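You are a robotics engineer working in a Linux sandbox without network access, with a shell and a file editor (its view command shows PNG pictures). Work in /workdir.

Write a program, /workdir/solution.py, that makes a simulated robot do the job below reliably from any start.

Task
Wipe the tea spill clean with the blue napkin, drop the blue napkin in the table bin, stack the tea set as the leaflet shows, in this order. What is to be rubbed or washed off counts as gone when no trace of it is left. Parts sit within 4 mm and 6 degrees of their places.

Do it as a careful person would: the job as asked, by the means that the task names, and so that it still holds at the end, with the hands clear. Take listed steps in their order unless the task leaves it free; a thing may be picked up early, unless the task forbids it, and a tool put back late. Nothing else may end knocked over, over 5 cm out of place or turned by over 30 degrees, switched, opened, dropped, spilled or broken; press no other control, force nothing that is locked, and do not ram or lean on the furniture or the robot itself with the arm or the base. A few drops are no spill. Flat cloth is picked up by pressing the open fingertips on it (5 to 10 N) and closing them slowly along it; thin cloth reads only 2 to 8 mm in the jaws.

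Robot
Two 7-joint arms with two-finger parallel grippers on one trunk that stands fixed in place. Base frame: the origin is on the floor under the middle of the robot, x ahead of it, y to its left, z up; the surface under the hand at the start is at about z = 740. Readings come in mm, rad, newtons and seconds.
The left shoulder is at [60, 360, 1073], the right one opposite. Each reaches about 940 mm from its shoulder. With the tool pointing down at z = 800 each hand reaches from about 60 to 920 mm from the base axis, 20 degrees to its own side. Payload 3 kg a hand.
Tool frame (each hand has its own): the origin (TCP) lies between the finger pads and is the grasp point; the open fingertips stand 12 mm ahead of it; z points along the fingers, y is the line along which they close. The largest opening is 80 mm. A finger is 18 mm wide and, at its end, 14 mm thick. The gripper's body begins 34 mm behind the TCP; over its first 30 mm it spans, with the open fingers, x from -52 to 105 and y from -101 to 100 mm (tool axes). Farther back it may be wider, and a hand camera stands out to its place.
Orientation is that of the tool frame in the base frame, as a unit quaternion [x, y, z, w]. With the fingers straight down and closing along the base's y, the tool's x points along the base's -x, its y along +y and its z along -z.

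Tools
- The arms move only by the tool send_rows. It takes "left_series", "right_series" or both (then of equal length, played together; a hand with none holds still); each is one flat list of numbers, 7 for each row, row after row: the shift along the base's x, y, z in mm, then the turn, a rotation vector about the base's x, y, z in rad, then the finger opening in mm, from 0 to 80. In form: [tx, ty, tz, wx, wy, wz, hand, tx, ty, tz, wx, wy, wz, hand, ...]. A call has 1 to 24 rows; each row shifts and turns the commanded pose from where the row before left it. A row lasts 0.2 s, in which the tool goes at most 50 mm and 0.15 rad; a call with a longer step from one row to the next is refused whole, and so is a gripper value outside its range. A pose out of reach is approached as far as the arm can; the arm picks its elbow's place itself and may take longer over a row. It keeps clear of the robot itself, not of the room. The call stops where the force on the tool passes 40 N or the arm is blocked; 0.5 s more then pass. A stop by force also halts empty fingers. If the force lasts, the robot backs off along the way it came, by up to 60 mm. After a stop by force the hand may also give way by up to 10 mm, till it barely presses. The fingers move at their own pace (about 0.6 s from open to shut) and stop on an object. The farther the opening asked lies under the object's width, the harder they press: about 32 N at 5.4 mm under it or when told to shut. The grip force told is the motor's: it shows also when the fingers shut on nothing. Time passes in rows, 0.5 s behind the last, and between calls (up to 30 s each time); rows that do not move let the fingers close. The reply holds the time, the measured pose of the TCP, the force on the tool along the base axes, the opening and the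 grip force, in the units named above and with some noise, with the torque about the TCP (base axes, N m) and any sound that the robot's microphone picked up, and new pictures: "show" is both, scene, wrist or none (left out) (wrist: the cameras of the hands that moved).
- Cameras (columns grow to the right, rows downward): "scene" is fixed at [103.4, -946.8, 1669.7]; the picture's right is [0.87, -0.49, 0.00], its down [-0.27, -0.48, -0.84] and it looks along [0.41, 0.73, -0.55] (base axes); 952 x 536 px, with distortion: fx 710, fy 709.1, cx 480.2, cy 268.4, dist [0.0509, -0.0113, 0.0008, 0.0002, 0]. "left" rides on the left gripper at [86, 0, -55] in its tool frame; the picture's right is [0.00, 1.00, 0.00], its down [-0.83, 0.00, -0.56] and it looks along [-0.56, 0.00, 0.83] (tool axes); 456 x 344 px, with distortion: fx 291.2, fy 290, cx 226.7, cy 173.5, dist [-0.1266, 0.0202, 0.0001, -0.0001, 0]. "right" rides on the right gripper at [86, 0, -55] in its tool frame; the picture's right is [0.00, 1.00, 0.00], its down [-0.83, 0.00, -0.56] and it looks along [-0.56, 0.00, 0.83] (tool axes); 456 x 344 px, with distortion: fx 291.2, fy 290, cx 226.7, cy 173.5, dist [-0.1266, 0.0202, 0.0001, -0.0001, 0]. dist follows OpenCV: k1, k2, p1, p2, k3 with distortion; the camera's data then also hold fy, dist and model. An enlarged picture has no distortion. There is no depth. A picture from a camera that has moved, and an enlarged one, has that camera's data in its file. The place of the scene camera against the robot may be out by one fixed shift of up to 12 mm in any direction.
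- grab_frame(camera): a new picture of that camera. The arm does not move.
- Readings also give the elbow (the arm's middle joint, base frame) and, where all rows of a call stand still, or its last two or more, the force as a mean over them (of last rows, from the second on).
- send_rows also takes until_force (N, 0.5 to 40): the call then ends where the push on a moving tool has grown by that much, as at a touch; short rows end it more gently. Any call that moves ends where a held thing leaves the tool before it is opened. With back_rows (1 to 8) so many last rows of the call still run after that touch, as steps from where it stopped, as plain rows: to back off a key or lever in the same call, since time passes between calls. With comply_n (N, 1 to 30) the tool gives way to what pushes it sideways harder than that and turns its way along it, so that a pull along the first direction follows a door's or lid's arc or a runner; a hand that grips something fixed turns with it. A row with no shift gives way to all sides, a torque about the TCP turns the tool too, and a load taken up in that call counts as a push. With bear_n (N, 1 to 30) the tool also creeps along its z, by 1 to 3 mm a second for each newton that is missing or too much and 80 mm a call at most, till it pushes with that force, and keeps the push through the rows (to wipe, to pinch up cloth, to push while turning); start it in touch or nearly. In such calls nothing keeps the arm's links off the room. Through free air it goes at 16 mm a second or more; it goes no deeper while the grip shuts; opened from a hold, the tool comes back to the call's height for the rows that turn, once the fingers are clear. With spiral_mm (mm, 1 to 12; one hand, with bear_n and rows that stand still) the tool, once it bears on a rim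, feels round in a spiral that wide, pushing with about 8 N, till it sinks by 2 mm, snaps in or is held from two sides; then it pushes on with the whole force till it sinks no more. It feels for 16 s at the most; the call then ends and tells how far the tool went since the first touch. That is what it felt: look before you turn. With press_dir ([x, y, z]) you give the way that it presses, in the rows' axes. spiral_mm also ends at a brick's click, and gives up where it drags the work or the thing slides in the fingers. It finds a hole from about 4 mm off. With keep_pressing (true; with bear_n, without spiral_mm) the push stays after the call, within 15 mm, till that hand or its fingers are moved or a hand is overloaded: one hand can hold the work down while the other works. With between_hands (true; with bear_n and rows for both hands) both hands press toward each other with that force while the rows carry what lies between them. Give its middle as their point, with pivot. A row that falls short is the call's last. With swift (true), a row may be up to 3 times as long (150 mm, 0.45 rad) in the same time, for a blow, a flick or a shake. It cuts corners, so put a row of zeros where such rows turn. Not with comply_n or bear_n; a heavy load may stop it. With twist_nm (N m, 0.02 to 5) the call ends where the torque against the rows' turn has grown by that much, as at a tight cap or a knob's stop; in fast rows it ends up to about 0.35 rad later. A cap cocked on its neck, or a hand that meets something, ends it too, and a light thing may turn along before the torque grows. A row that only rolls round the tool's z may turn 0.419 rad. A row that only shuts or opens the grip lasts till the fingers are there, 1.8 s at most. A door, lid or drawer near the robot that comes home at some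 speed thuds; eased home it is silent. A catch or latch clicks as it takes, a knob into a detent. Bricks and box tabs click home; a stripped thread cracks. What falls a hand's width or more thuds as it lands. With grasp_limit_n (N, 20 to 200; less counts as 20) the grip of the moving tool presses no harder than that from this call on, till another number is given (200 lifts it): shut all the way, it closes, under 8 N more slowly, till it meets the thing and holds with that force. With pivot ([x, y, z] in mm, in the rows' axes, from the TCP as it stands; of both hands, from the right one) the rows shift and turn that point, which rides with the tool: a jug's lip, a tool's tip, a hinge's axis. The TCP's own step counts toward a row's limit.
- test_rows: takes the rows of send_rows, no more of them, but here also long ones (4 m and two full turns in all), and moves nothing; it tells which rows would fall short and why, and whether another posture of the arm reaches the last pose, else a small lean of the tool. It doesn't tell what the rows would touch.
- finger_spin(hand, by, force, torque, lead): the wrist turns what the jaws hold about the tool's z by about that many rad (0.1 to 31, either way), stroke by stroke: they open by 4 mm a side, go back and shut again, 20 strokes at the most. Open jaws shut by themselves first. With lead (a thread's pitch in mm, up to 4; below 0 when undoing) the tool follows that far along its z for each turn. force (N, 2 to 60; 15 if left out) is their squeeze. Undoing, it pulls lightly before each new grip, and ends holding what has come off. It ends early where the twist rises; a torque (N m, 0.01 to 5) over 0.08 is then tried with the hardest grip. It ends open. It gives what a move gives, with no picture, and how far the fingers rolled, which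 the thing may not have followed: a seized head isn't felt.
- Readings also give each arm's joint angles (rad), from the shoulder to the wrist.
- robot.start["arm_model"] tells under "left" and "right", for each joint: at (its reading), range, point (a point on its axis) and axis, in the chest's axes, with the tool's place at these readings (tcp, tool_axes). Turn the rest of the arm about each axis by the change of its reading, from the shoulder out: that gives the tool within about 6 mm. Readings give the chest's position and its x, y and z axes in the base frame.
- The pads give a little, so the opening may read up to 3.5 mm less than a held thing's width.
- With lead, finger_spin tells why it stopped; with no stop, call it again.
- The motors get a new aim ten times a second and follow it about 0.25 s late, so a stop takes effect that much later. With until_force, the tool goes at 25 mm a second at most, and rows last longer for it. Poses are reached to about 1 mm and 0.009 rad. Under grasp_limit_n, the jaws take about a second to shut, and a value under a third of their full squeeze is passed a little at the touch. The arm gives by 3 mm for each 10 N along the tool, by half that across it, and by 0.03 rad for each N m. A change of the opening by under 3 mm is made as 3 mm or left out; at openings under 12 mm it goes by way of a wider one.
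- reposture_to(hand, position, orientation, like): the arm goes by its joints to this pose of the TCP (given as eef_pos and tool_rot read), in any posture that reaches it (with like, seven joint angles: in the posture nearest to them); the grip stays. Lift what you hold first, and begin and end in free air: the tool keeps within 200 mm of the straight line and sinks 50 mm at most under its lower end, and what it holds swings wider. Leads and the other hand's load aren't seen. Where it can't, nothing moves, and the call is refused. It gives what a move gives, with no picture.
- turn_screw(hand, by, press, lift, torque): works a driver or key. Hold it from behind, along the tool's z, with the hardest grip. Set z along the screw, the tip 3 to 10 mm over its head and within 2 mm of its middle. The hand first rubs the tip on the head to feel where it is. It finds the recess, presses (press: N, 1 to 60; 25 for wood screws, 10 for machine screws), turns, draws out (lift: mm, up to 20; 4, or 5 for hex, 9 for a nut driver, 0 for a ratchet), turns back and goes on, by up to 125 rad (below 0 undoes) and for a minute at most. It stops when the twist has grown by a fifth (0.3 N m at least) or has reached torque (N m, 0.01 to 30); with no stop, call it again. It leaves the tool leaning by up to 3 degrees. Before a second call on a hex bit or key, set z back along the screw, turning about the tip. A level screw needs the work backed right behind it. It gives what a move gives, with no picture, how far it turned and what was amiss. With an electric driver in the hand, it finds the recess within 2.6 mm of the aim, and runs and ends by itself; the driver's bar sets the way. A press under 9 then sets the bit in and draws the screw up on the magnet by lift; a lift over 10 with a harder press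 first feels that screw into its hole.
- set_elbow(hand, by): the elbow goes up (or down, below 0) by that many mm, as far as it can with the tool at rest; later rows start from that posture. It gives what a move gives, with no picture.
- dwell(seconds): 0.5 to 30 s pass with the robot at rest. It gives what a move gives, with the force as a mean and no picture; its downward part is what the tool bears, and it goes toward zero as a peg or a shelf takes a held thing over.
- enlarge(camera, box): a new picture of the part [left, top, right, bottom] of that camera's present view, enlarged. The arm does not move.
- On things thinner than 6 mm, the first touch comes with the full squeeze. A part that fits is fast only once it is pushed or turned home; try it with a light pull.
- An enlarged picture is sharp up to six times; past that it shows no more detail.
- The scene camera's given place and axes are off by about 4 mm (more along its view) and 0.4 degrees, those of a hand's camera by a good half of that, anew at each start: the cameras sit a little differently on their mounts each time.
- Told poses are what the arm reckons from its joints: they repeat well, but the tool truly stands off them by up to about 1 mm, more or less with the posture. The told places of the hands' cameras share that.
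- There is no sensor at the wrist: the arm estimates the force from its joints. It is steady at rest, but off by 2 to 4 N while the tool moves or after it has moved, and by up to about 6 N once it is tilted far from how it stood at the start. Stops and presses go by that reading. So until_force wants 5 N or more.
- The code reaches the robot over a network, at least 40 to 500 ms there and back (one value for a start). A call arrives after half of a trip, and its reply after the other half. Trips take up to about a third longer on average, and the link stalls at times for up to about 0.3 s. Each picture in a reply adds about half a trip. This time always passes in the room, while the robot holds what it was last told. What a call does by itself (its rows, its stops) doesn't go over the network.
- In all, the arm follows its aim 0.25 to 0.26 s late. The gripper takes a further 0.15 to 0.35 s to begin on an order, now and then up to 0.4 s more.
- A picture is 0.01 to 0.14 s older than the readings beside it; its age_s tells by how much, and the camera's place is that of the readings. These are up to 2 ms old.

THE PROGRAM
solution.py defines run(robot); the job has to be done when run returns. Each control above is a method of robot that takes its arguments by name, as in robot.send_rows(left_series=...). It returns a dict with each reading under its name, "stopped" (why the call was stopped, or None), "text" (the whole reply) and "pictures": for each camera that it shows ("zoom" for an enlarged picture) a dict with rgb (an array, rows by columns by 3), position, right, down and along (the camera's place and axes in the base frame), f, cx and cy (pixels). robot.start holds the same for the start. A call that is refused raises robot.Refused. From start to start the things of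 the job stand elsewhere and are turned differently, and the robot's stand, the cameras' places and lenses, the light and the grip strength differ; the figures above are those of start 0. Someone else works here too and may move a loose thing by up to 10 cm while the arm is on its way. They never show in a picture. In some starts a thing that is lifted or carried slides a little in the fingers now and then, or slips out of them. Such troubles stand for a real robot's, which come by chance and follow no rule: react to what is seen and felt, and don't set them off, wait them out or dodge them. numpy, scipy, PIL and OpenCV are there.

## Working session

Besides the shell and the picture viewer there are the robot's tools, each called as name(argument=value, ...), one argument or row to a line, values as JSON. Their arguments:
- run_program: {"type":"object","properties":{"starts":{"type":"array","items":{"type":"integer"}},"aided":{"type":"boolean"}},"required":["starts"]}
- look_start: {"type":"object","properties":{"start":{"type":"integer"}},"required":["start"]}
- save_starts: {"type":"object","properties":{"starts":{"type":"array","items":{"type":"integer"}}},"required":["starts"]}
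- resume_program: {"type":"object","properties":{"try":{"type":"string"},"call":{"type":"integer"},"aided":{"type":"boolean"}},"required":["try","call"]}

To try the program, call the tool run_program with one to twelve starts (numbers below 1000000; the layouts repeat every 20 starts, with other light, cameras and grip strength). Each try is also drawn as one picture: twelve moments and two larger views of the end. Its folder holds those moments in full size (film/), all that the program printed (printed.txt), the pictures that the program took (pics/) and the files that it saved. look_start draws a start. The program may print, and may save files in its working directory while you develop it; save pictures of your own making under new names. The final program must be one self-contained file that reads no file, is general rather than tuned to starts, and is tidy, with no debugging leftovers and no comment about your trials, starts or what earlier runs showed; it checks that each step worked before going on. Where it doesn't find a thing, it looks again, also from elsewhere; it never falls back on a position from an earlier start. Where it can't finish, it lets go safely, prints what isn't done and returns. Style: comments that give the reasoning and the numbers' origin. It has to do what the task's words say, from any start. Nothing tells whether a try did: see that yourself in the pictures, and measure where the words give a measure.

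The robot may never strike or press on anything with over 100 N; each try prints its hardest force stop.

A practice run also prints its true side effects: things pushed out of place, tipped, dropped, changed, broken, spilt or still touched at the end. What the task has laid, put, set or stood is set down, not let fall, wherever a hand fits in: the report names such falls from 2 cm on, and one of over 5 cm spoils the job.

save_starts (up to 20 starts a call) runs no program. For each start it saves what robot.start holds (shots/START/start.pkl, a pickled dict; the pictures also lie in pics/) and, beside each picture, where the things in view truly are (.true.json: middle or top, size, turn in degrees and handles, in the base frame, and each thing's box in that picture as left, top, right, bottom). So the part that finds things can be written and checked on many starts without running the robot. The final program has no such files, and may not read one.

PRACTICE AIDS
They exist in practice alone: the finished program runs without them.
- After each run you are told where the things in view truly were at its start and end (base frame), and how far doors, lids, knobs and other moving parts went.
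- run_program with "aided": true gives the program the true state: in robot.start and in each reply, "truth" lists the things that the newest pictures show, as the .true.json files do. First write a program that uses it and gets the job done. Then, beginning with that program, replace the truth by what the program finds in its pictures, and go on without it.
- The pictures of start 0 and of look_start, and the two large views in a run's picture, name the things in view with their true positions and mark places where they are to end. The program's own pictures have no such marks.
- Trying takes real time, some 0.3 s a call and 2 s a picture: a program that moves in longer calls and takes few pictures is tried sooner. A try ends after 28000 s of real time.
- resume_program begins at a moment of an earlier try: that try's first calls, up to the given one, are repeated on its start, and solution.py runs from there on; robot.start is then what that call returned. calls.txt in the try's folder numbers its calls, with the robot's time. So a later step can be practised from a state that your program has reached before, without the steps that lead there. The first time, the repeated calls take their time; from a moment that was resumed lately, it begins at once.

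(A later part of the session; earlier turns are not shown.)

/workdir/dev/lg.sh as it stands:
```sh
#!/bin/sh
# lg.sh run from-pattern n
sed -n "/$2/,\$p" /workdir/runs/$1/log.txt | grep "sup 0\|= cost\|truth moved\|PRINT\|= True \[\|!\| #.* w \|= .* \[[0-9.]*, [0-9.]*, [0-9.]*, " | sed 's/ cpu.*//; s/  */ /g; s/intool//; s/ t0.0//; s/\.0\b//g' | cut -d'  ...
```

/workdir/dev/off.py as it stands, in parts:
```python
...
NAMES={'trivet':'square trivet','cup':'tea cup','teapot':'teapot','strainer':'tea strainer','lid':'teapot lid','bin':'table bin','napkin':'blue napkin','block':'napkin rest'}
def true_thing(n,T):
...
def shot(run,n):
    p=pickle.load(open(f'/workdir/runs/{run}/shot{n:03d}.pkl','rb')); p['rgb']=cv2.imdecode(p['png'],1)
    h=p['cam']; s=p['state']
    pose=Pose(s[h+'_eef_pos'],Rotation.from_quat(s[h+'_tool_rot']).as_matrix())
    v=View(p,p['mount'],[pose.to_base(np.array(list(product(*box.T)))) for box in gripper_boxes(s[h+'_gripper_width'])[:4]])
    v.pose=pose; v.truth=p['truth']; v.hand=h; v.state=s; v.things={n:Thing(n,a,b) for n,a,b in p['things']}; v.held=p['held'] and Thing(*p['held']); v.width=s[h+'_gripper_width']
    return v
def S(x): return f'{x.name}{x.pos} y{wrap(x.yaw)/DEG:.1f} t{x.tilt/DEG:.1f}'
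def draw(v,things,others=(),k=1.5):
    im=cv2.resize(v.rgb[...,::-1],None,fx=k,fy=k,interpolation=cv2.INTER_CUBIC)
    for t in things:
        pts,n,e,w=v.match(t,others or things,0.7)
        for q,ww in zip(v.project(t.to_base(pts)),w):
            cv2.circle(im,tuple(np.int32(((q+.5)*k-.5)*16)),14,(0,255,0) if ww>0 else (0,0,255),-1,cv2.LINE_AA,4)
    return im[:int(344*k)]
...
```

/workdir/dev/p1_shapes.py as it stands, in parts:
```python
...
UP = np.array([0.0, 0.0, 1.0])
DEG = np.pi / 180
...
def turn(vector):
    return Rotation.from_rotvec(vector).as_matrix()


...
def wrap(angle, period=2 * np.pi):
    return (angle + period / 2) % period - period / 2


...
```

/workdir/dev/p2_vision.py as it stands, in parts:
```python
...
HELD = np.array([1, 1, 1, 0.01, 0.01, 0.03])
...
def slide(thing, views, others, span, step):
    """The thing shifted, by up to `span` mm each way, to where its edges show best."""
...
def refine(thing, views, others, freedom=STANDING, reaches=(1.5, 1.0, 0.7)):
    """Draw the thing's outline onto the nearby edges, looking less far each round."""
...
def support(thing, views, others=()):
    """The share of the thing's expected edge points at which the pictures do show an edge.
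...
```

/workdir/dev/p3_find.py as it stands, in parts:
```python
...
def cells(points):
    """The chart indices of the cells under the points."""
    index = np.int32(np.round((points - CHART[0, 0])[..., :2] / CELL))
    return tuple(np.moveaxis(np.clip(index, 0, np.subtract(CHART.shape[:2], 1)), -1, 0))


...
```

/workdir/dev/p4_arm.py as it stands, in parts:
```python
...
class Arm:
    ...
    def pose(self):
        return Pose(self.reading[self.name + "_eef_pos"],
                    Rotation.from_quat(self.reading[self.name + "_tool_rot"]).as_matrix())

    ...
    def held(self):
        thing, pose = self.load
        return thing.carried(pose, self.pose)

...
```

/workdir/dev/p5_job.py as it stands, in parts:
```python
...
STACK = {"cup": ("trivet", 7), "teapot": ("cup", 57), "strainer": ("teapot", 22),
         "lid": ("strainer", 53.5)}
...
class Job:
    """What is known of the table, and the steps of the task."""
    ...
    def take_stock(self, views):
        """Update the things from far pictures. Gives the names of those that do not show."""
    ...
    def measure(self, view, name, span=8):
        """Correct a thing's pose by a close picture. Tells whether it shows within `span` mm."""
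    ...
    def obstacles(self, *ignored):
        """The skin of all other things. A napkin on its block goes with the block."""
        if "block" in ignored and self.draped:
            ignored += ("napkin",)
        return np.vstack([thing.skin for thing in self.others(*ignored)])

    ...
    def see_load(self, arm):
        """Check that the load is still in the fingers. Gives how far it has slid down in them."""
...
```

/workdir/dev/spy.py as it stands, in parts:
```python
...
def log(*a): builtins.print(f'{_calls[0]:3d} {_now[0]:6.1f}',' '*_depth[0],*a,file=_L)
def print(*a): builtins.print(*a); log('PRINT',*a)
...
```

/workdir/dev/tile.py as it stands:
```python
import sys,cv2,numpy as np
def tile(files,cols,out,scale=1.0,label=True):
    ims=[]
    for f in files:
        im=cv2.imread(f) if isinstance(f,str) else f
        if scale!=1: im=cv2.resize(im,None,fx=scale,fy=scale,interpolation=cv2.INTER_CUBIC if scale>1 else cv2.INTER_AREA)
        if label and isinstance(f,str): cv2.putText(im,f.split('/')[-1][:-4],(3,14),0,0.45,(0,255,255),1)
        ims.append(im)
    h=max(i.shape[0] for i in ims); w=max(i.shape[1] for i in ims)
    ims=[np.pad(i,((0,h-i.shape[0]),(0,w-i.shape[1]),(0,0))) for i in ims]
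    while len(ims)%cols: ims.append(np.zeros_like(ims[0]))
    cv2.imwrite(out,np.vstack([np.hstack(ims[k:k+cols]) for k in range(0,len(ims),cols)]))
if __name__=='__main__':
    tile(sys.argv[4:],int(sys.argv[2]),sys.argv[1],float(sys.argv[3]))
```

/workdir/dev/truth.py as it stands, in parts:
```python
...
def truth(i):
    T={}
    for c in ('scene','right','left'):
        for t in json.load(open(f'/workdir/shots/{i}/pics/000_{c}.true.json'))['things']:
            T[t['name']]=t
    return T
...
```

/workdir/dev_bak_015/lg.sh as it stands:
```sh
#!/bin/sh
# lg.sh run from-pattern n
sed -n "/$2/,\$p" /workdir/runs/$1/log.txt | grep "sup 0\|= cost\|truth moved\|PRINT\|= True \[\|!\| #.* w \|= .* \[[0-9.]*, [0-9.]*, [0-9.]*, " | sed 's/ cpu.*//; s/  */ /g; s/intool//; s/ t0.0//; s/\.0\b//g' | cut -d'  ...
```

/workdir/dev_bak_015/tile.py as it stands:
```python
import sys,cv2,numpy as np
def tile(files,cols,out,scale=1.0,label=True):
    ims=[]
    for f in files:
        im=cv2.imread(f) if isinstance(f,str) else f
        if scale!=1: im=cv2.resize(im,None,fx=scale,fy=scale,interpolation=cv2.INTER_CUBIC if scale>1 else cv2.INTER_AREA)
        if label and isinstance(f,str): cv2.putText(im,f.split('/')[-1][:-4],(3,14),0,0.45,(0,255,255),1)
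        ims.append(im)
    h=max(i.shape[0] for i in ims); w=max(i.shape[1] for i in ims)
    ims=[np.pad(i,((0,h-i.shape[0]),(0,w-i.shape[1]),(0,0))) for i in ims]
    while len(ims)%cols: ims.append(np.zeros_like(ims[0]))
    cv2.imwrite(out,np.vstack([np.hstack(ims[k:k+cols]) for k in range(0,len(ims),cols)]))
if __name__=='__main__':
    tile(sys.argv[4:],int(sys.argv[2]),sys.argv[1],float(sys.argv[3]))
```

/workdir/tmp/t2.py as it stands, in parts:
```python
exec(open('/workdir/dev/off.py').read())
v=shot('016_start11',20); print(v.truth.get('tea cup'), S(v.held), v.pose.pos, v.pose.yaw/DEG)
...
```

run_program(
  starts=[33,34,26,27,29,30,32,35,37,38,22,28],
  aided=true,
)

```text
start 33: the program ran to its end; ended at 555 s after 347 calls; force stops 0; side effects: none; picture: runs/019_start33/film.png
truly, at the start (base frame, mm): blue napkin middle [615.0, 104.0, 759.0], its own corners [[540.0, 116.0, 750.0], [599.0, 29.0, 752.0], [690.0, 91.0, 751.0], [631.0, 178.0, 751.0]], 100% lying open; table bin top [832.0, 212.0, 744.0], turned -17.0 degrees; square trivet middle [789.0, -3.0, 743.0], turned -92.0 degrees; tea cup middle [614.0, -27.0, 773.0], turned -103.0 degrees; teapot middle [757.0, -323.0, 777.0], turned -80.0 degrees; tea strainer middle [736.0, -140.0, 771.0], turned -162.0 degrees; teapot lid middle [606.0, -193.0, 756.0], turned -26.0 degrees; table bin middle [832.0, 212.0, 790.0], turned -17.0 degrees
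truly, at the end (base frame, mm): blue napkin middle [816.0, 213.0, 753.0], its own corners [[797.0, 171.0, 765.0], [836.0, 178.0, 774.0], [871.0, 230.0, 760.0], [783.0, 250.0, 773.0]], 46% lying open; square trivet middle [789.0, -3.0, 743.0], turned -92.0 degrees; tea cup middle [788.0, -19.0, 780.0], turned -92.0 degrees; teapot middle [789.0, -1.0, 841.0], turned -92.0 degrees; tea strainer middle [789.0, -2.0, 857.0], turned -163.0 degrees; teapot lid middle [790.0, -2.0, 897.0], turned -35.0 degrees
Trying to stack the tea set: the teapot is not where it should be
Trying to stack the tea set: stopped in row 7 (right hand): the held thing left the tool; the commanded pose is now the measured one
Done.

start 34: the program ran to its end; ended at 494 s after 326 calls; force stops 0; side effects: none; picture: runs/019_start34/film.png
truly, at the start (base frame, mm): blue napkin middle [656.0, 274.0, 759.0], its own corners [[610.0, 334.0, 750.0], [594.0, 230.0, 752.0], [702.0, 213.0, 751.0], [719.0, 317.0, 751.0]], 100% lying open; tea spill middle [630.0, 225.0, 740.0], turned 0.0 degrees; table bin top [839.0, 354.0, 744.0], turned -25.0 degrees; square trivet middle [773.0, 135.0, 743.0], turned -87.0 degrees; tea cup middle [630.0, 130.0, 773.0], turned 89.0 degrees; teapot middle [704.0, -57.0, 777.0], turned 98.0 degrees; tea strainer middle [802.0, -202.0, 771.0], turned -10.0 degrees; teapot lid middle [598.0, -6.0, 756.0], turned -1.0 degrees; table bin middle [839.0, 354.0, 790.0], turned -25.0 degrees
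truly, at the end (base frame, mm): blue napkin middle [842.0, 357.0, 756.0], its own corners [[866.0, 404.0, 755.0], [806.0, 374.0, 793.0], [813.0, 315.0, 758.0], [875.0, 325.0, 783.0]], 46% lying open; square trivet middle [773.0, 135.0, 743.0], turned -87.0 degrees; tea cup middle [773.0, 118.0, 780.0], turned -86.0 degrees; teapot middle [772.0, 136.0, 841.0], turned -87.0 degrees; tea strainer middle [774.0, 135.0, 857.0], turned 25.0 degrees; teapot lid middle [775.0, 135.0, 897.0], turned 2.0 degrees
Done.

start 26: the program ran to its end; ended at 382 s after 241 calls; force stops 0; side effects: none; picture: runs/019_start26/film.png
truly, at the start (base frame, mm): blue napkin middle [645.0, 265.0, 759.0], its own corners [[590.0, 317.0, 750.0], [590.0, 212.0, 752.0], [700.0, 212.0, 751.0], [700.0, 318.0, 751.0]], 100% lying open; tea spill middle [630.0, 125.0, 740.0], turned 0.0 degrees; square trivet middle [782.0, 47.0, 743.0], turned -96.0 degrees; tea cup middle [597.0, 73.0, 773.0], turned -42.0 degrees; teapot middle [737.0, -183.0, 777.0], turned -93.0 degrees; tea strainer middle [598.0, -249.0, 771.0], turned -46.0 degrees; teapot lid middle [605.0, -104.0, 756.0], turned -30.0 degrees
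truly, at the end (base frame, mm): square trivet middle [782.0, 47.0, 743.0], turned -96.0 degrees; tea cup middle [782.0, 31.0, 780.0], turned -96.0 degrees; teapot middle [783.0, 49.0, 841.0], turned -97.0 degrees; tea strainer middle [783.0, 47.0, 857.0], turned -21.0 degrees; teapot lid middle [783.0, 48.0, 897.0], turned -5.0 degrees
Done.

start 27: the program ran to its end; ended at 1815 s after 900 calls; force stops 0; side effects: none; picture: runs/019_start27/film.png
truly, at the start (base frame, mm): blue napkin middle [645.0, 265.0, 759.0], its own corners [[590.0, 317.0, 750.0], [590.0, 212.0, 752.0], [700.0, 212.0, 751.0], [700.0, 318.0, 751.0]], 100% lying open; tea spill middle [630.0, 125.0, 740.0], turned 0.0 degrees; table bin top [855.0, 280.0, 744.0], turned 2.0 degrees; square trivet middle [790.0, 9.0, 743.0], turned -91.0 degrees; tea cup middle [611.0, 67.0, 773.0], turned 115.0 degrees; teapot middle [754.0, -289.0, 777.0], turned 119.0 degrees; tea strainer middle [603.0, -298.0, 771.0], turned 32.0 degrees; teapot lid middle [642.0, -131.0, 756.0], turned 6.0 degrees; table bin middle [855.0, 280.0, 790.0], turned 2.0 degrees; leaflet middle [994.0, -53.0, 873.0], turned -90.0 degrees
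truly, at the end (base frame, mm): blue napkin middle [845.0, 295.0, 756.0], its own corners [[797.0, 282.0, 755.0], [865.0, 258.0, 791.0], [895.0, 305.0, 754.0], [803.0, 337.0, 766.0]], 46% lying open; square trivet middle [790.0, 9.0, 743.0], turned -91.0 degrees; tea cup middle [789.0, -5.0, 780.0], turned -91.0 degrees; teapot middle [754.0, -289.0, 777.0], turned 119.0 degrees; tea strainer middle [603.0, -298.0, 771.0], turned 32.0 degrees; teapot lid middle [642.0, -131.0, 756.0], turned 6.0 degrees
Trying to stack the tea set: a part does not stay in its place
Trying to stack the tea set: a part does not stay in its place
Trying to stack the tea set: a part does not stay in its place
Trying to stack the tea set: a part does not stay in its place
Not done: stack the tea set

start 29: the program ran to its end; ended at 483 s after 237 calls; force stops 0; side effects: none; picture: runs/019_start29/film.png
truly, at the start (base frame, mm): blue napkin middle [645.0, 215.0, 759.0], its own corners [[590.0, 267.0, 750.0], [590.0, 162.0, 752.0], [700.0, 162.0, 751.0], [700.0, 268.0, 751.0]], 100% lying open; tea spill middle [630.0, 75.0, 740.0], turned 0.0 degrees; square trivet middle [775.0, 15.0, 743.0], turned 175.0 degrees; tea cup middle [607.0, 5.0, 773.0], turned -117.0 degrees; teapot middle [775.0, -300.0, 777.0], turned 74.0 degrees; tea strainer middle [598.0, -296.0, 771.0], turned 67.0 degrees; teapot lid middle [645.0, -193.0, 756.0], turned -7.0 degrees
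truly, at the end (base frame, mm): square trivet middle [775.0, 15.0, 743.0], turned 175.0 degrees; tea cup middle [772.0, -2.0, 780.0], turned -96.0 degrees; teapot middle [774.0, 18.0, 841.0], turned -96.0 degrees
Done.

start 30: the program ran to its end; ended at 378 s after 244 calls; force stops 0; side effects: none; picture: runs/019_start30/film.png
truly, at the start (base frame, mm): blue napkin middle [645.0, 365.0, 759.0], its own corners [[590.0, 417.0, 750.0], [590.0, 312.0, 752.0], [700.0, 312.0, 751.0], [700.0, 418.0, 751.0]], 100% lying open; tea spill middle [630.0, 225.0, 740.0], turned 0.0 degrees; table bin top [841.0, 368.0, 744.0], turned -6.0 degrees; square trivet middle [796.0, 151.0, 743.0], turned -94.0 degrees; tea cup middle [602.0, 34.0, 773.0], turned 104.0 degrees; teapot middle [744.0, -144.0, 777.0], turned -126.0 degrees; tea strainer middle [599.0, -112.0, 771.0], turned -22.0 degrees; teapot lid middle [601.0, -214.0, 756.0], turned 173.0 degrees
truly, at the end (base frame, mm): blue napkin middle [826.0, 377.0, 750.0], its own corners [[772.0, 411.0, 744.0], [785.0, 336.0, 745.0], [881.0, 333.0, 749.0], [868.0, 418.0, 744.0]], 68% lying open; table bin top [841.0, 368.0, 744.0], turned -6.0 degrees; square trivet middle [796.0, 150.0, 743.0], turned -94.0 degrees; tea cup middle [793.0, 132.0, 780.0], turned -95.0 degrees; teapot middle [794.0, 151.0, 841.0], turned -94.0 degrees; tea strainer middle [794.0, 148.0, 857.0], turned 3.0 degrees; teapot lid middle [794.0, 149.0, 897.0], turned -162.0 degrees; napkin rest middle [645.0, 365.0, 751.0], turned -90.0 degrees
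Trying to stack the tea set: the cup is not where it should be
Done.

start 32: the program ran to its end; ended at 413 s after 254 calls; force stops 0; side effects: none; picture: runs/019_start32/film.png
truly, at the start (base frame, mm): blue napkin middle [645.0, 315.0, 759.0], its own corners [[590.0, 367.0, 750.0], [590.0, 262.0, 752.0], [700.0, 262.0, 751.0], [700.0, 368.0, 751.0]], 100% lying open; square trivet middle [785.0, 93.0, 743.0], turned -105.0 degrees; tea cup middle [610.0, 146.0, 773.0], turned -85.0 degrees; teapot middle [739.0, -151.0, 777.0], turned -147.0 degrees; tea strainer middle [580.0, -224.0, 771.0], turned -108.0 degrees; teapot lid middle [635.0, -3.0, 756.0], turned 11.0 degrees; table bin middle [831.0, 321.0, 790.0], turned -1.0 degrees
truly, at the end (base frame, mm): square trivet middle [785.0, 93.0, 743.0], turned -105.0 degrees; tea cup middle [781.0, 75.0, 780.0], turned -105.0 degrees; teapot middle [786.0, 94.0, 841.0], turned -104.0 degrees; tea strainer middle [785.0, 93.0, 857.0], turned -78.0 degrees; teapot lid middle [785.0, 92.0, 897.0], turned 26.0 degrees; napkin rest middle [645.0, 315.0, 751.0], turned -90.0 degrees
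Done.

start 35: the program ran to its end; ended at 354 s after 222 calls; force stops 0; side effects: none; picture: runs/019_start35/film.png
truly, at the start (base frame, mm): blue napkin middle [645.0, 165.0, 759.0], its own corners [[590.0, 217.0, 750.0], [590.0, 112.0, 752.0], [700.0, 112.0, 751.0], [700.0, 218.0, 751.0]], 100% lying open; tea spill middle [630.0, 25.0, 740.0], turned 0.0 degrees; table bin top [856.0, 137.0, 744.0], turned 10.0 degrees; square trivet middle [787.0, -87.0, 743.0], turned -85.0 degrees; tea cup middle [613.0, -106.0, 773.0], turned -173.0 degrees; teapot middle [736.0, -337.0, 777.0], turned 102.0 degrees; tea strainer middle [560.0, -403.0, 771.0], turned -105.0 degrees; teapot lid middle [589.0, -264.0, 756.0], turned -12.0 degrees; table bin middle [856.0, 137.0, 790.0], turned 10.0 degrees
truly, at the end (base frame, mm): blue napkin middle [837.0, 136.0, 751.0], its own corners [[776.0, 144.0, 744.0], [838.0, 84.0, 746.0], [905.0, 128.0, 761.0], [835.0, 188.0, 745.0]], 55% lying open; square trivet middle [787.0, -87.0, 743.0], turned -85.0 degrees; tea cup middle [788.0, -104.0, 780.0], turned -85.0 degrees; teapot middle [787.0, -86.0, 841.0], turned -85.0 degrees; tea strainer middle [788.0, -88.0, 857.0], turned -70.0 degrees; teapot lid middle [788.0, -88.0, 897.0], turned -3.0 degrees
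Trying to stack the tea set: the strainer is not where it should be
Done.

start 37: the program ran to its end; ended at 490 s after 310 calls; force stops 0; side effects: none; picture: runs/019_start37/film.png
truly, at the start (base frame, mm): blue napkin middle [617.0, 267.0, 759.0], its own corners [[569.0, 326.0, 750.0], [556.0, 221.0, 752.0], [665.0, 209.0, 751.0], [678.0, 313.0, 751.0]], 100% lying open; tea spill middle [630.0, 225.0, 740.0], turned 0.0 degrees; square trivet middle [776.0, 129.0, 743.0], turned -92.0 degrees; tea cup middle [641.0, 139.0, 773.0], turned -88.0 degrees; teapot middle [758.0, -161.0, 777.0], turned 57.0 degrees; tea strainer middle [611.0, -220.0, 771.0], turned 148.0 degrees; teapot lid middle [599.0, -73.0, 756.0], turned -31.0 degrees
truly, at the end (base frame, mm): square trivet middle [776.0, 129.0, 743.0], turned -92.0 degrees; tea cup middle [775.0, 112.0, 780.0], turned -92.0 degrees; teapot middle [775.0, 130.0, 841.0], turned -92.0 degrees; tea strainer middle [776.0, 129.0, 857.0], turned 177.0 degrees; teapot lid middle [776.0, 129.0, 897.0], turned -3.0 degrees
Done.

start 38: the program ran to its end; ended at 522 s after 352 calls; force stops 0; side effects: none; picture: runs/019_start38/film.png
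truly, at the start (base frame, mm): blue napkin middle [645.0, 265.0, 759.0], its own corners [[590.0, 317.0, 750.0], [590.0, 212.0, 752.0], [700.0, 212.0, 751.0], [700.0, 318.0, 751.0]], 100% lying open; tea spill middle [630.0, 125.0, 740.0], turned 0.0 degrees; square trivet middle [761.0, -10.0, 743.0], turned -92.0 degrees; tea cup middle [599.0, 5.0, 773.0], turned 125.0 degrees; teapot middle [708.0, -254.0, 777.0], turned 84.0 degrees; tea strainer middle [546.0, -239.0, 771.0], turned 56.0 degrees; teapot lid middle [597.0, -119.0, 756.0], turned -10.0 degrees
truly, at the end (base frame, mm): blue napkin middle [894.0, 269.0, 753.0], its own corners [[871.0, 214.0, 744.0], [937.0, 244.0, 746.0], [947.0, 312.0, 760.0], [846.0, 294.0, 750.0]], 57% lying open; square trivet middle [761.0, -10.0, 743.0], turned -92.0 degrees; tea cup middle [759.0, -28.0, 780.0], turned -91.0 degrees; teapot middle [760.0, -9.0, 841.0], turned -91.0 degrees; tea strainer middle [760.0, -9.0, 857.0], turned 71.0 degrees; teapot lid middle [759.0, -8.0, 897.0], turned -12.0 degrees
Trying to stack the tea set: stopped in row 5 (right hand): the held thing left the tool; the commanded pose is now the measured one
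Trying to stack the tea set: the lid is not where it should be
Done.

start 22: the program ran to its end; ended at 478 s after 339 calls; force stops 0; side effects: none; picture: runs/019_start22/film.png
truly, at the start (base frame, mm): blue napkin middle [621.0, 52.0, 759.0], its own corners [[553.0, 87.0, 750.0], [583.0, -14.0, 752.0], [688.0, 18.0, 751.0], [658.0, 118.0, 751.0]], 100% lying open; table bin top [907.0, 181.0, 744.0], turned -7.0 degrees; square trivet middle [776.0, -53.0, 743.0], turned 179.0 degrees; tea cup middle [606.0, -80.0, 773.0], turned -53.0 degrees; teapot middle [789.0, -254.0, 777.0], turned -99.0 degrees; tea strainer middle [612.0, -343.0, 771.0], turned -14.0 degrees; teapot lid middle [669.0, -245.0, 756.0], turned -5.0 degrees
truly, at the end (base frame, mm): blue napkin middle [875.0, 184.0, 750.0], its own corners [[844.0, 153.0, 781.0], [896.0, 126.0, 747.0], [931.0, 214.0, 754.0], [852.0, 239.0, 757.0]], 67% lying open; square trivet middle [776.0, -53.0, 743.0], turned 179.0 degrees; tea cup middle [776.0, -71.0, 780.0], turned -91.0 degrees; teapot middle [776.0, -51.0, 841.0], turned -91.0 degrees; tea strainer middle [776.0, -52.0, 857.0], turned -1.0 degrees; teapot lid middle [776.0, -52.0, 897.0], turned 9.0 degrees
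Trying to wipe the spill: the hand does not fit over the spill
Trying to wipe the spill: the hand does not fit over the spill
Trying to put the napkin's block back: can't see the block
Done.

start 28: the program ran to its end; ended at 475 s after 306 calls; force stops 0; side effects: none; picture: runs/019_start28/film.png
truly, at the start (base frame, mm): blue napkin middle [645.0, 125.0, 759.0], its own corners [[578.0, 161.0, 750.0], [607.0, 59.0, 752.0], [712.0, 89.0, 751.0], [684.0, 191.0, 751.0]], 100% lying open; table bin top [803.0, 211.0, 744.0], turned 4.0 degrees; square trivet middle [803.0, -81.0, 743.0], turned 81.0 degrees; tea cup middle [619.0, -10.0, 773.0], turned -30.0 degrees; teapot middle [797.0, -300.0, 777.0], turned -27.0 degrees; tea strainer middle [595.0, -352.0, 771.0], turned -80.0 degrees; teapot lid middle [655.0, -147.0, 756.0], turned 7.0 degrees; table bin middle [803.0, 211.0, 790.0], turned 4.0 degrees
truly, at the end (base frame, mm): blue napkin middle [799.0, 217.0, 751.0], its own corners [[753.0, 206.0, 766.0], [769.0, 182.0, 744.0], [851.0, 182.0, 746.0], [832.0, 260.0, 755.0]], 53% lying open; table bin top [803.0, 211.0, 744.0], turned 4.0 degrees; square trivet middle [803.0, -81.0, 743.0], turned 81.0 degrees; tea cup middle [803.0, -98.0, 780.0], turned -99.0 degrees; teapot middle [806.0, -78.0, 841.0], turned -99.0 degrees; tea strainer middle [804.0, -81.0, 857.0], turned -61.0 degrees; teapot lid middle [804.0, -82.0, 897.0], turned -3.0 degrees
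Trying to stack the tea set: the lid is not where it should be
Done.
```

```bash
cd /workdir && dev/lg.sh 019_start27 "stack_part cup" 24; echo; grep -v "   \. w" runs/019_start22/log.txt | sed -n '/set_aside block/,/take_napkin/p' | grep "pts\|PRINT\|wipe_plan\|block\[\|= (" | sed 's/ cpu.*//; s/  */ /g; s/ t0.0//; s/\.0\b//g' | cut -c1-170; echo; dev/lg.sh 019_start38 "stack_part lid" 40; echo; dev/lg.sh 019_start29 "stack_part strainer" 40
```

```text
= cost 5.7 right [ 760. -160. 807.2] y25 l-14 -> [789.7 10.1 814.2] y179 l-14 
= True trivet[789. 11.6 739.4] y-1.1 sup 0.89 true [790. 9.] z[740, 747] yaw -91 tilt 0
= cup [43.54, 74.91, 89.9, 50.8]
= True cup[ 759.3 -160.4 739.3] y114.7 sup 0.88 true [ 760.2 -161.4] z[740, 806] yaw 115 tilt 0
= 0.00 #22 cup[ 759.4 -160.9 819. ] y114.7 t0.1 w 41.1 true [ 760.2 -161.4] z[819, 886] yaw 115 tilt 0
= 0.00 #23 cup[788.7 11.2 765.8] y-91.2 t0.2 w 41.1 true [789.3 11. ] z[766, 833] yaw -91 tilt 1
= True cup[787.9 14.9 746.2] y-90.7 sup 0.86 true [789.3 12. ] z[747, 813] yaw -91 tilt 0
= True trivet[788.9 12. 739.4] y-1.1 sup 0.84 true [790. 9.] z[740, 747] yaw -91 tilt 0
= cup [0.77, 77.1, 89.97, 50.85]
= cost 2.5 left [787.9 14.9 813.4] y-31 l14 -> [788.9 12. 813.6] y-31 l14 
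= True cup[789.8 11.5 747.7] y-90.5 sup 0.76 true [789.3 12. ] z[747, 813] yaw -91 tilt 0
= True trivet[791.1 8.9 740.6] y-1.5 sup 0.81 true [790. 9.] z[740, 747] yaw -91 tilt 0
= teapot [0.73, 76.43, 89.61, 50.72]
= teapot [0.73, 76.43, 89.61, 50.72]
= cost 4.4 right [ 753.5 -285.9 815.2] y29 l-14 -> [790.2 10.6 879.9] y179 l-14 
= True cup[788. 14.5 747. ] y-90.8 sup 0.82 true [789.3 12. ] z[747, 813] yaw -91 tilt 0
= True trivet[789. 11.4 740.1] y-1.1 sup 0.85 true [790. 9.] z[740, 747] yaw -91 tilt 0
= cup [0.8, 77.04, 89.87, 50.78]
= cup [0.8, 77.04, 89.87, 50.78]
= cost 2.5 left [788. 14.5 814.1] y-31 l14 -> [789. 11.4 814.3] y-31 l14 
= True cup[789.7 11.4 747.6] y-90.5 sup 0.78 true [789.3 12. ] z[747, 813] yaw -91 tilt 0
= True trivet[791. 8.8 740.5] y-1.5 sup 0.80 true [790. 9.] z[740, 747] yaw -91 tilt 0
= teapot [0.72, 76.39, 89.56, 50.68]
= teapot [0.72, 76.39, 89.56, 50.68]

 61 79.7 free_spots block[621.1 52.1 740. ] y16.9 [621.1 52.1 740. ] [621.1 52.1 740. ]
 73 97.6 lift left block[600. 180. 740.] y16.9
 74 98.8 = 0 #14 block[621.3 52. 767.3] y16.9 w 47
 74 98.8 set_down left block[600. 180. 740.] y16.9
 97 127.5 = () draped False tea 158pts [612. 16. 740.]..[644. 38. 740.]
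 97 127.5 look_down [628.5 27.1 740. ] 220 64pts [558.5 -42.9 740. ]..[698.5 97.1 740. ]
103 136.5 = 3071pts [610. 14.6 740. ]..[648. 57.6 740. ] 
103 136.5 wipe_plan left
103 136.5 PRINT Trying to wipe the spill: the hand does not fit over the spill
117 152.3 = () draped False tea 159pts [612. 16. 740.]..[646. 38. 740.]
117 152.3 look_down [628.9 27.9 740. ] 220 64pts [558.9 -42.1 740. ]..[698.9 97.9 740. ]
123 160.9 = 3068pts [609.9 14.4 740. ]..[647.9 57.4 740. ] 
123 160.9 wipe_plan left
123 160.9 PRINT Trying to wipe the spill: the hand does not fit over the spill
137 176.5 = () draped False tea 151pts [612. 16. 740.]..[644. 38. 740.]
137 176.5 look_down [628.9 27.9 740. ] 220 64pts [558.9 -42.1 740. ]..[698.9 97.9 740. ]
143 185.5 = 3058pts [609.9 14.9 740. ]..[647.9 57.9 740. ] 
143 185.5 wipe_plan left
143 185.5 = (4.97, ()) 

= cost 0.6 right [ 597.1 -118.7 772.6] y45 l7 -> [759.7 -9.8 910.3] y44 l7 
= True strainer[759.7 -9.9 824.2] y13.6 sup 0.87 true [760. -10.] z[826, 888] yaw 71 tilt 0
= True teapot[758.9 -10.9 804.3] y-91 sup 0.71 true [760. -11.] z[804, 878] yaw -91 tilt 0
= False cup[757.6 -10.8 745.6] y-90.5 sup 0.40 true [759.3 -11. ] z[747, 813] yaw -91 tilt 0
= True trivet[760.2 -9.9 738.6] y-1.6 sup 0.72 true [761. -10.] z[740, 747] yaw -92 tilt 0
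= lid [0.58, 0.45, 0.55, 59.9]
= True lid[ 596.7 -119.9 739.4] y0 sup 0.84 true [ 597. -119.] z[740, 773] yaw -10 tilt 0
! send_rows stopped in row 5 (right hand): the held thing left the tool; the commanded pose is now the measured one
PRINT Trying to stack the tea set: stopped in row 5 (right hand): the held thing left the tool; the commanded pose is now the measured one
= lid [0.58, 0.45, 0.55, 63.27]
= cost 0.6 right [ 590.3 -137.3 772.6] y45 l7 -> [760.2 -9.9 910.3] y43 l7 
= True strainer[759.6 -9.6 824.3] y13.6 sup 0.87 true [760. -10.] z[826, 888] yaw 71 tilt 0
= True teapot[758.9 -10.6 804.3] y-90.9 sup 0.73 true [760. -11.] z[804, 878] yaw -91 tilt 0
= False cup[758.1 -10.9 745.6] y-90.5 sup 0.51 true [759.3 -11. ] z[747, 813] yaw -91 tilt 0
= True trivet[760.1 -9.6 738.7] y-1.6 sup 0.71 true [761. -10.] z[740, 747] yaw -92 tilt 0
= lid [0.58, 0.42, 0.52, 63.3]
= True lid[ 589.8 -138.1 739.2] y0 sup 0.79 true [ 590. -138.] z[740, 773] yaw -10 tilt 0
= 0.00 #51 lid[ 589.8 -138.2 906.9] y0 t0.3 w 16.7 true [ 589. -138.] z[908, 941] yaw -10 tilt 0
= 0.00 #52 lid[760.4 -9.5 905.5] y-1.9 t0.1 w 16.7 true [760. -8.] z[906, 940] yaw -12 tilt 0
= False lid[760.1 -9.6 877.8] y-1.6 sup 0.32 true [759. -8.] z[880, 913] yaw -12 tilt 0
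PRINT Trying to stack the tea set: the lid is not where it should be
= [0.58, 0.42, 0.52, 0]
PRINT Done.

= cost 3.6 right [ 597.9 -296.5 802.1] y15 l7 -> [772.9 16.7 887.3] y39 l7 
= True teapot[773.9 17.1 803.5] y-95.8 sup 0.81 true [773.8 16. ] z[804, 878] yaw -96 tilt 0
= False cup[772.6 16.2 746.7] y-95.7 sup 0.35 true [773.8 14.9] z[747, 813] yaw -96 tilt 0
= True trivet[774.8 15.5 739.9] y84.4 sup 0.72 true [775. 15.] z[740, 747] yaw 175 tilt 0
= strainer [0.2, 0.45, 92.27, 61.7]
= True strainer[ 598.5 -295.9 739.1] y0 sup 0.88 true [ 598. -296.] z[740, 802] yaw 67 tilt 0
= 0.00 #32 strainer[ 598.3 -296.6 897.3] y-0 t0.1 w 15.4 true [ 598. -296.] z[898, 960] yaw 67 tilt 0
= 0.00 #33 strainer[775. 16.8 897.1] y24.6 t0.4 w 15.4 true [774. 16.] z[898, 960] yaw 91 tilt 0
= True strainer[774. 17.6 825. ] y24.4 sup 0.86 true [774. 17.] z[826, 888] yaw 91 tilt 0
= True teapot[773.4 16.9 804. ] y-95.8 sup 0.77 true [773.8 16. ] z[804, 878] yaw -96 tilt 0
= False cup[774. 15.6 746.8] y-95.7 sup 0.55 true [773.8 14.9] z[747, 813] yaw -96 tilt 0
= True trivet[774.5 15.5 739.6] y84.5 sup 0.74 true [775. 15.] z[740, 747] yaw 175 tilt 0
= lid [0.2, 0.45, 0.54, 70.89]
= cost 1.8 right [ 644.3 -193.9 772.6] y30 l7 -> [774.2 16.6 911.1] y40 l7 
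= True strainer[774.1 17.6 825.5] y24.4 sup 0.86 true [774. 17.] z[826, 888] yaw 91 tilt 0
= True teapot[773.5 16.8 805. ] y-95.9 sup 0.77 true [773.8 16. ] z[804, 878] yaw -96 tilt 0
= False cup[773.7 15.6 746.6] y-95.7 sup 0.51 true [773.8 14.9] z[747, 813] yaw -96 tilt 0
= True trivet[774.7 15.5 740.2] y84.5 sup 0.68 true [775. 15.] z[740, 747] yaw 175 tilt 0
= lid [0.2, 0.5, 0.55, 70.97]
= True lid[ 644.5 -192.5 739.7] y0 sup 0.83 true [ 645. -193.] z[740, 773] yaw -7 tilt 0
= 0.00 #37 lid[ 644. -192.2 908.1] y0 t0.1 w 16.5 true [ 644. -192.] z[908, 941] yaw -7 tilt 0
= 0.00 #38 lid[774.3 16.9 907.8] y9.6 t0.1 w 16.5 true [774. 17.] z[908, 941] yaw 3 tilt 0
= True lid[774.4 17.8 879.7] y9.5 sup 0.69 true [774. 17.] z[880, 913] yaw 3 tilt 0
= False strainer[774.1 17.6 825.5] y24.4 sup 0.38 true [774. 17.] z[826, 888] yaw 91 tilt 0
= True teapot[773.5 17. 804.9] y-95.9 sup 0.77 true [773.8 16. ] z[804, 878] yaw -96 tilt 0
= False cup[773.9 15.5 747.2] y-95.7 sup 0.37 true [773.8 14.9] z[747, 813] yaw -96 tilt 0
= True trivet[774.7 15.7 740. ] y84.5 sup 0.71 true [775. 15.] z[740, 747] yaw 175 tilt 0
= [0.2, 0.5, 0.56, 0.52]
PRINT Done.
```

```bash
cd /workdir && cat > tmp/t5.py <<'E'
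exec(open('/workdir/dev/off.py').read())
import re
R={n:[] for n in STACK}
for d in sorted(glob.glob('runs/01[569]_*')):
    L=open(d+'/log.txt').read()
    for m in re.finditer(r'set_down \w+ (cup|teapot|strainer|lid)\[.*\n(?:.*\. w.*\n|.*truth.*\n)*.*see_load.*\n.*#(\d+) ',L):
        n=m[1]; v=shot(d[5:],int(m[2])); w=shot(d[5:],int(m[2])+1)
        if w.held or NAMES[n] not in w.truth: continue
        fit=refine(slide(v.held,[v],(),2.5,.5),[v],(),HELD)
        j=Job(FakeRobot); j.things=w.things
        if not j.measure(w,n): continue
        T=lambda x:(x@turn(v.pose.yaw*UP))[:2]
        a=T(fit.pos-v.held.pos); b=T(j.things[n].pos-v.held.pos); c=T(true_thing(n,w.truth).pos-true_thing(n,v.truth).pos)
        e=T(true_thing(n,w.truth).pos-true_thing('trivet',w.truth).pos)
        R[n].append(np.r_[a,b,c,e])
        if n=='cup': print(d[5:].replace('start',''),round(wrap(v.pose.yaw-v.held.yaw)/DEG),'fit',a,'after',b,'release',c,'err',e,'%.2f'%support(fit,[v]))
for n,r in R.items():
    r=np.array(r); np.set_printoptions(precision=2)
    print(n,len(r),'mean',r.mean(0),'std',r.std(0),'after-fit',(r[:,2:4]-r[:,:2]).std(0),'err-fit',(r[:,6:]-r[:,:2]).mean(0),(r[:,6:]-r[:,:2]).std(0))
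E
python3 tmp/t5.py
```

```text
015_10 105 fit [ 1.2 -0.4] after [2.2 0.3] release [1.2 0.8] err [ 1.2 -0.3] 0.70
015_11 15 fit [-0.7 -1.4] after [ 0.5 -1.2] release [ 1.  -0.1] err [ 0.8 -2.8] 0.60
015_12 15 fit [-0.1  1.7] after [0.2 0.9] release [-0.1 -0.3] err [-0.5  2.1] 0.57
015_14 105 fit [ 0.1 -0.5] after [ 0.1 -2.2] release [-0.3 -0.9] err [ 0.8 -2.4] 0.66
015_15 -165 fit [-1.5 -1.5] after [-2.3 -2.2] release [-1.2 -0.3] err [-0.8 -2.1] 0.67
015_15 135 fit [ 0.9 -1.3] after [ 0.9 -2.1] release [0. 0.] err [ 1.1 -1.4] 0.69
015_17 15 fit [-0.2  1.7] after [0.6 1.3] release [-0.2 -1. ] err [-0.6  1.1] 0.63
015_17 30 fit [-0.6  0.9] after [-0.6  0.5] release [0. 0.] err [-1.1  0.1] 0.61
015_18 -105 fit [-0.9 -0.5] after [-0.8 -0.9] release [ 0.3 -1. ] err [-0. -1.] 0.77
015_8 120 fit [-1.2  0.5] after [-1.1 -1. ] release [ 0.6 -1.3] err [-1.3  0.3] 0.73
015_9 60 fit [0.6 0.4] after [1.4 1.6] release [0.8 1.8] err [0.7 1.6] 0.69
016_0 -75 fit [ 0.9 -3. ] after [ 0.5 -4. ] release [-0.2 -1. ] err [ 0.8 -4.1] 0.77
016_0 44 fit [ 0.1 -1.6] after [ 0.4 -1.6] release [ 0.6 -0.8] err [-0.1 -1.8] 0.61
016_1 120 fit [0.1 0.3] after [ 0.1 -0.5] release [ 0.8 -0.6] err [ 0.6 -0.5] 0.69
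016_11 -15 fit [-0.7 -1.2] after [-0.1 -1.1] release [-0.4  0.9] err [-0.1 -1.8] 0.64
016_16 -135 fit [1.9 1.2] after [1.2 0.8] release [-0.7 -0.7] err [1.5 0.2] 0.74
016_19 -120 fit [ 2.  -0.2] after [3.1 0.5] release [0. 0.] err [ 1.9 -0.1] 0.77
016_2 120 fit [-1.2  0.8] after [-2.1  0.2] release [-0.7 -0.7] err [-1.4 -0.4] 0.70
016_3 120 fit [-1.3  0.7] after [-2.   1.2] release [0.6 0.8] err [-1.2  0.7] 0.76
016_4 120 fit [0.3 0.5] after [-0.5  1.9] release [-0.9  0.5] err [-0.1  0. ] 0.66
016_5 -75 fit [0.2 1.1] after [-0.6  0.6] release [-1.6 -0.4] err [0.2 1.2] 0.76
016_8 120 fit [-1.5  1.2] after [-2.9  1.9] release [-0.9  0.4] err [-1.9  1.6] 0.75
016_8 120 fit [0.7 0.4] after [-0.3  0.3] release [-0.9  0.3] err [-0.   0.9] 0.71
019_22 120 fit [-0.6 -0.9] after [-0.4 -0.5] release [-0.9  0.5] err [-0.2 -1. ] 0.64
019_26 120 fit [1.4 0.6] after [1.7 0.9] release [0.4 0.9] err [2.  0.1] 0.68
019_27 -90 fit [ 0.2 -2.4] after [ 0.9 -3.7] release [ 0. -1.] err [ 0.8 -3. ] 0.79
019_28 120 fit [ 2.5 -0.8] after [ 1.7 -0. ] release [0.4 0.9] err [ 2.4 -1.1] 0.64
019_29 60 fit [-0.3  0.1] after [0.9 0.4] release [0.8 0.6] err [-0.9 -0.8] 0.62
019_30 105 fit [-2.  -0.2] after [-0.9 -0.8] release [ 0.3 -0.1] err [-1.7 -0.7] 0.63
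019_32 45 fit [ 0.8 -0.2] after [-0.4 -0.8] release [-0.3 -0.6] err [ 1.6 -0.5] 0.65
019_33 120 fit [0.  0.7] after [-0.8  1. ] release [-0.1  1.2] err [0.1 1.1] 0.61
019_34 105 fit [ 0.1 -0.4] after [ 0.8 -0.2] release [ 0.7 -0.2] err [-0.2  0. ] 0.69
019_35 -135 fit [-0.8  1.7] after [0.  1.8] release [ 0.4 -1. ] err [-0.3  1.1] 0.75
019_37 45 fit [0.  0.2] after [-0.4 -0.6] release [-0.7 -0.7] err [-0.1 -0.1] 0.58
019_38 -105 fit [1.1 0.4] after [0.8 0.1] release [-0.7 -0.2] err [0.7 0.2] 0.75
cup 35 mean [ 0.03 -0.04  0.05 -0.2  -0.06 -0.1   0.13 -0.39] std [1.04 1.11 1.26 1.44 0.68 0.76 1.06 1.4 ] after-fit [0.75 0.71] err-fit [ 0.09 -0.35] [0.49 0.6 ]
teapot 34 mean [-0.23  0.11 -0.19  0.11 -0.04  0.16 -0.13 -0.21] std [1.11 1.01 1.14 1.23 0.65 0.82 1.37 1.26] after-fit [0.55 0.8 ] err-fit [ 0.1  -0.31] [0.91 0.79]
strainer 27 mean [-0.68 -0.12  0.19 -0.12  0.11 -0.06  0.37  0.01] std [0.5  0.66 0.74 0.93 0.91 0.9  0.67 1.06] after-fit [0.78 0.75] err-fit [1.06 0.13] [0.76 0.9 ]
lid 24 mean [-0.25  0.16  0.02  0.45  0.18  0.38  0.11  0.16] std [0.57 0.75 0.66 0.8  0.65 0.81 0.75 1.33] after-fit [0.84 0.66] err-fit [0.36 0.01] [0.94 0.97]
```

```bash
cd /workdir && cat > tmp/t2.py <<'E'
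exec(open('/workdir/dev/off.py').read())
import re
run=sys.argv[1]; L=open(f'/workdir/runs/{run}/log.txt').read()
ids=[list(map(int,re.findall(r'#(\d+)',l))) for l in L.split('\n') if 'take_stock' in l]
vs=[shot(run,n) for n in ids[int(sys.argv[2])]]
j=Job(FakeRobot); j.things=vs[0].things; j.draped=True; print(S(j.things['block'])); j.take_stock(vs); print(j.draped,[S(t) for t in j.things.values() if t.name in('napkin','block')])
room=np.uint8(np.clip(j.table.room*4,0,255)); room=cv2.cvtColor(room,cv2.COLOR_GRAY2BGR); room[j.table.skyline>740]=(200,80,0); room[cells(j.obstacles())]=(0,0,255)
ims=[draw(v,[],k=0.77) for v in vs]
top=np.hstack(ims); room=cv2.resize(room[::-1,::-1],(top.shape[1]*2//3,top.shape[1]//3))
v=shot('019_start38',53); j.things=v.things; im=draw(v,[v.things['lid']]); im=cv2.resize(im[:516,84:600],(top.shape[1]-room.shape[1],room.shape[0]))
cv2.imwrite('/workdir/tmp/a.png',np.vstack([top,np.hstack([room,im])]))
E
python3 tmp/t2.py 019_start22 2
```

```text
block[600. 180. 740.] y16.9 t0.0
False ['napkin[917.  513.9 740. ] y36.5 t0.0']
```

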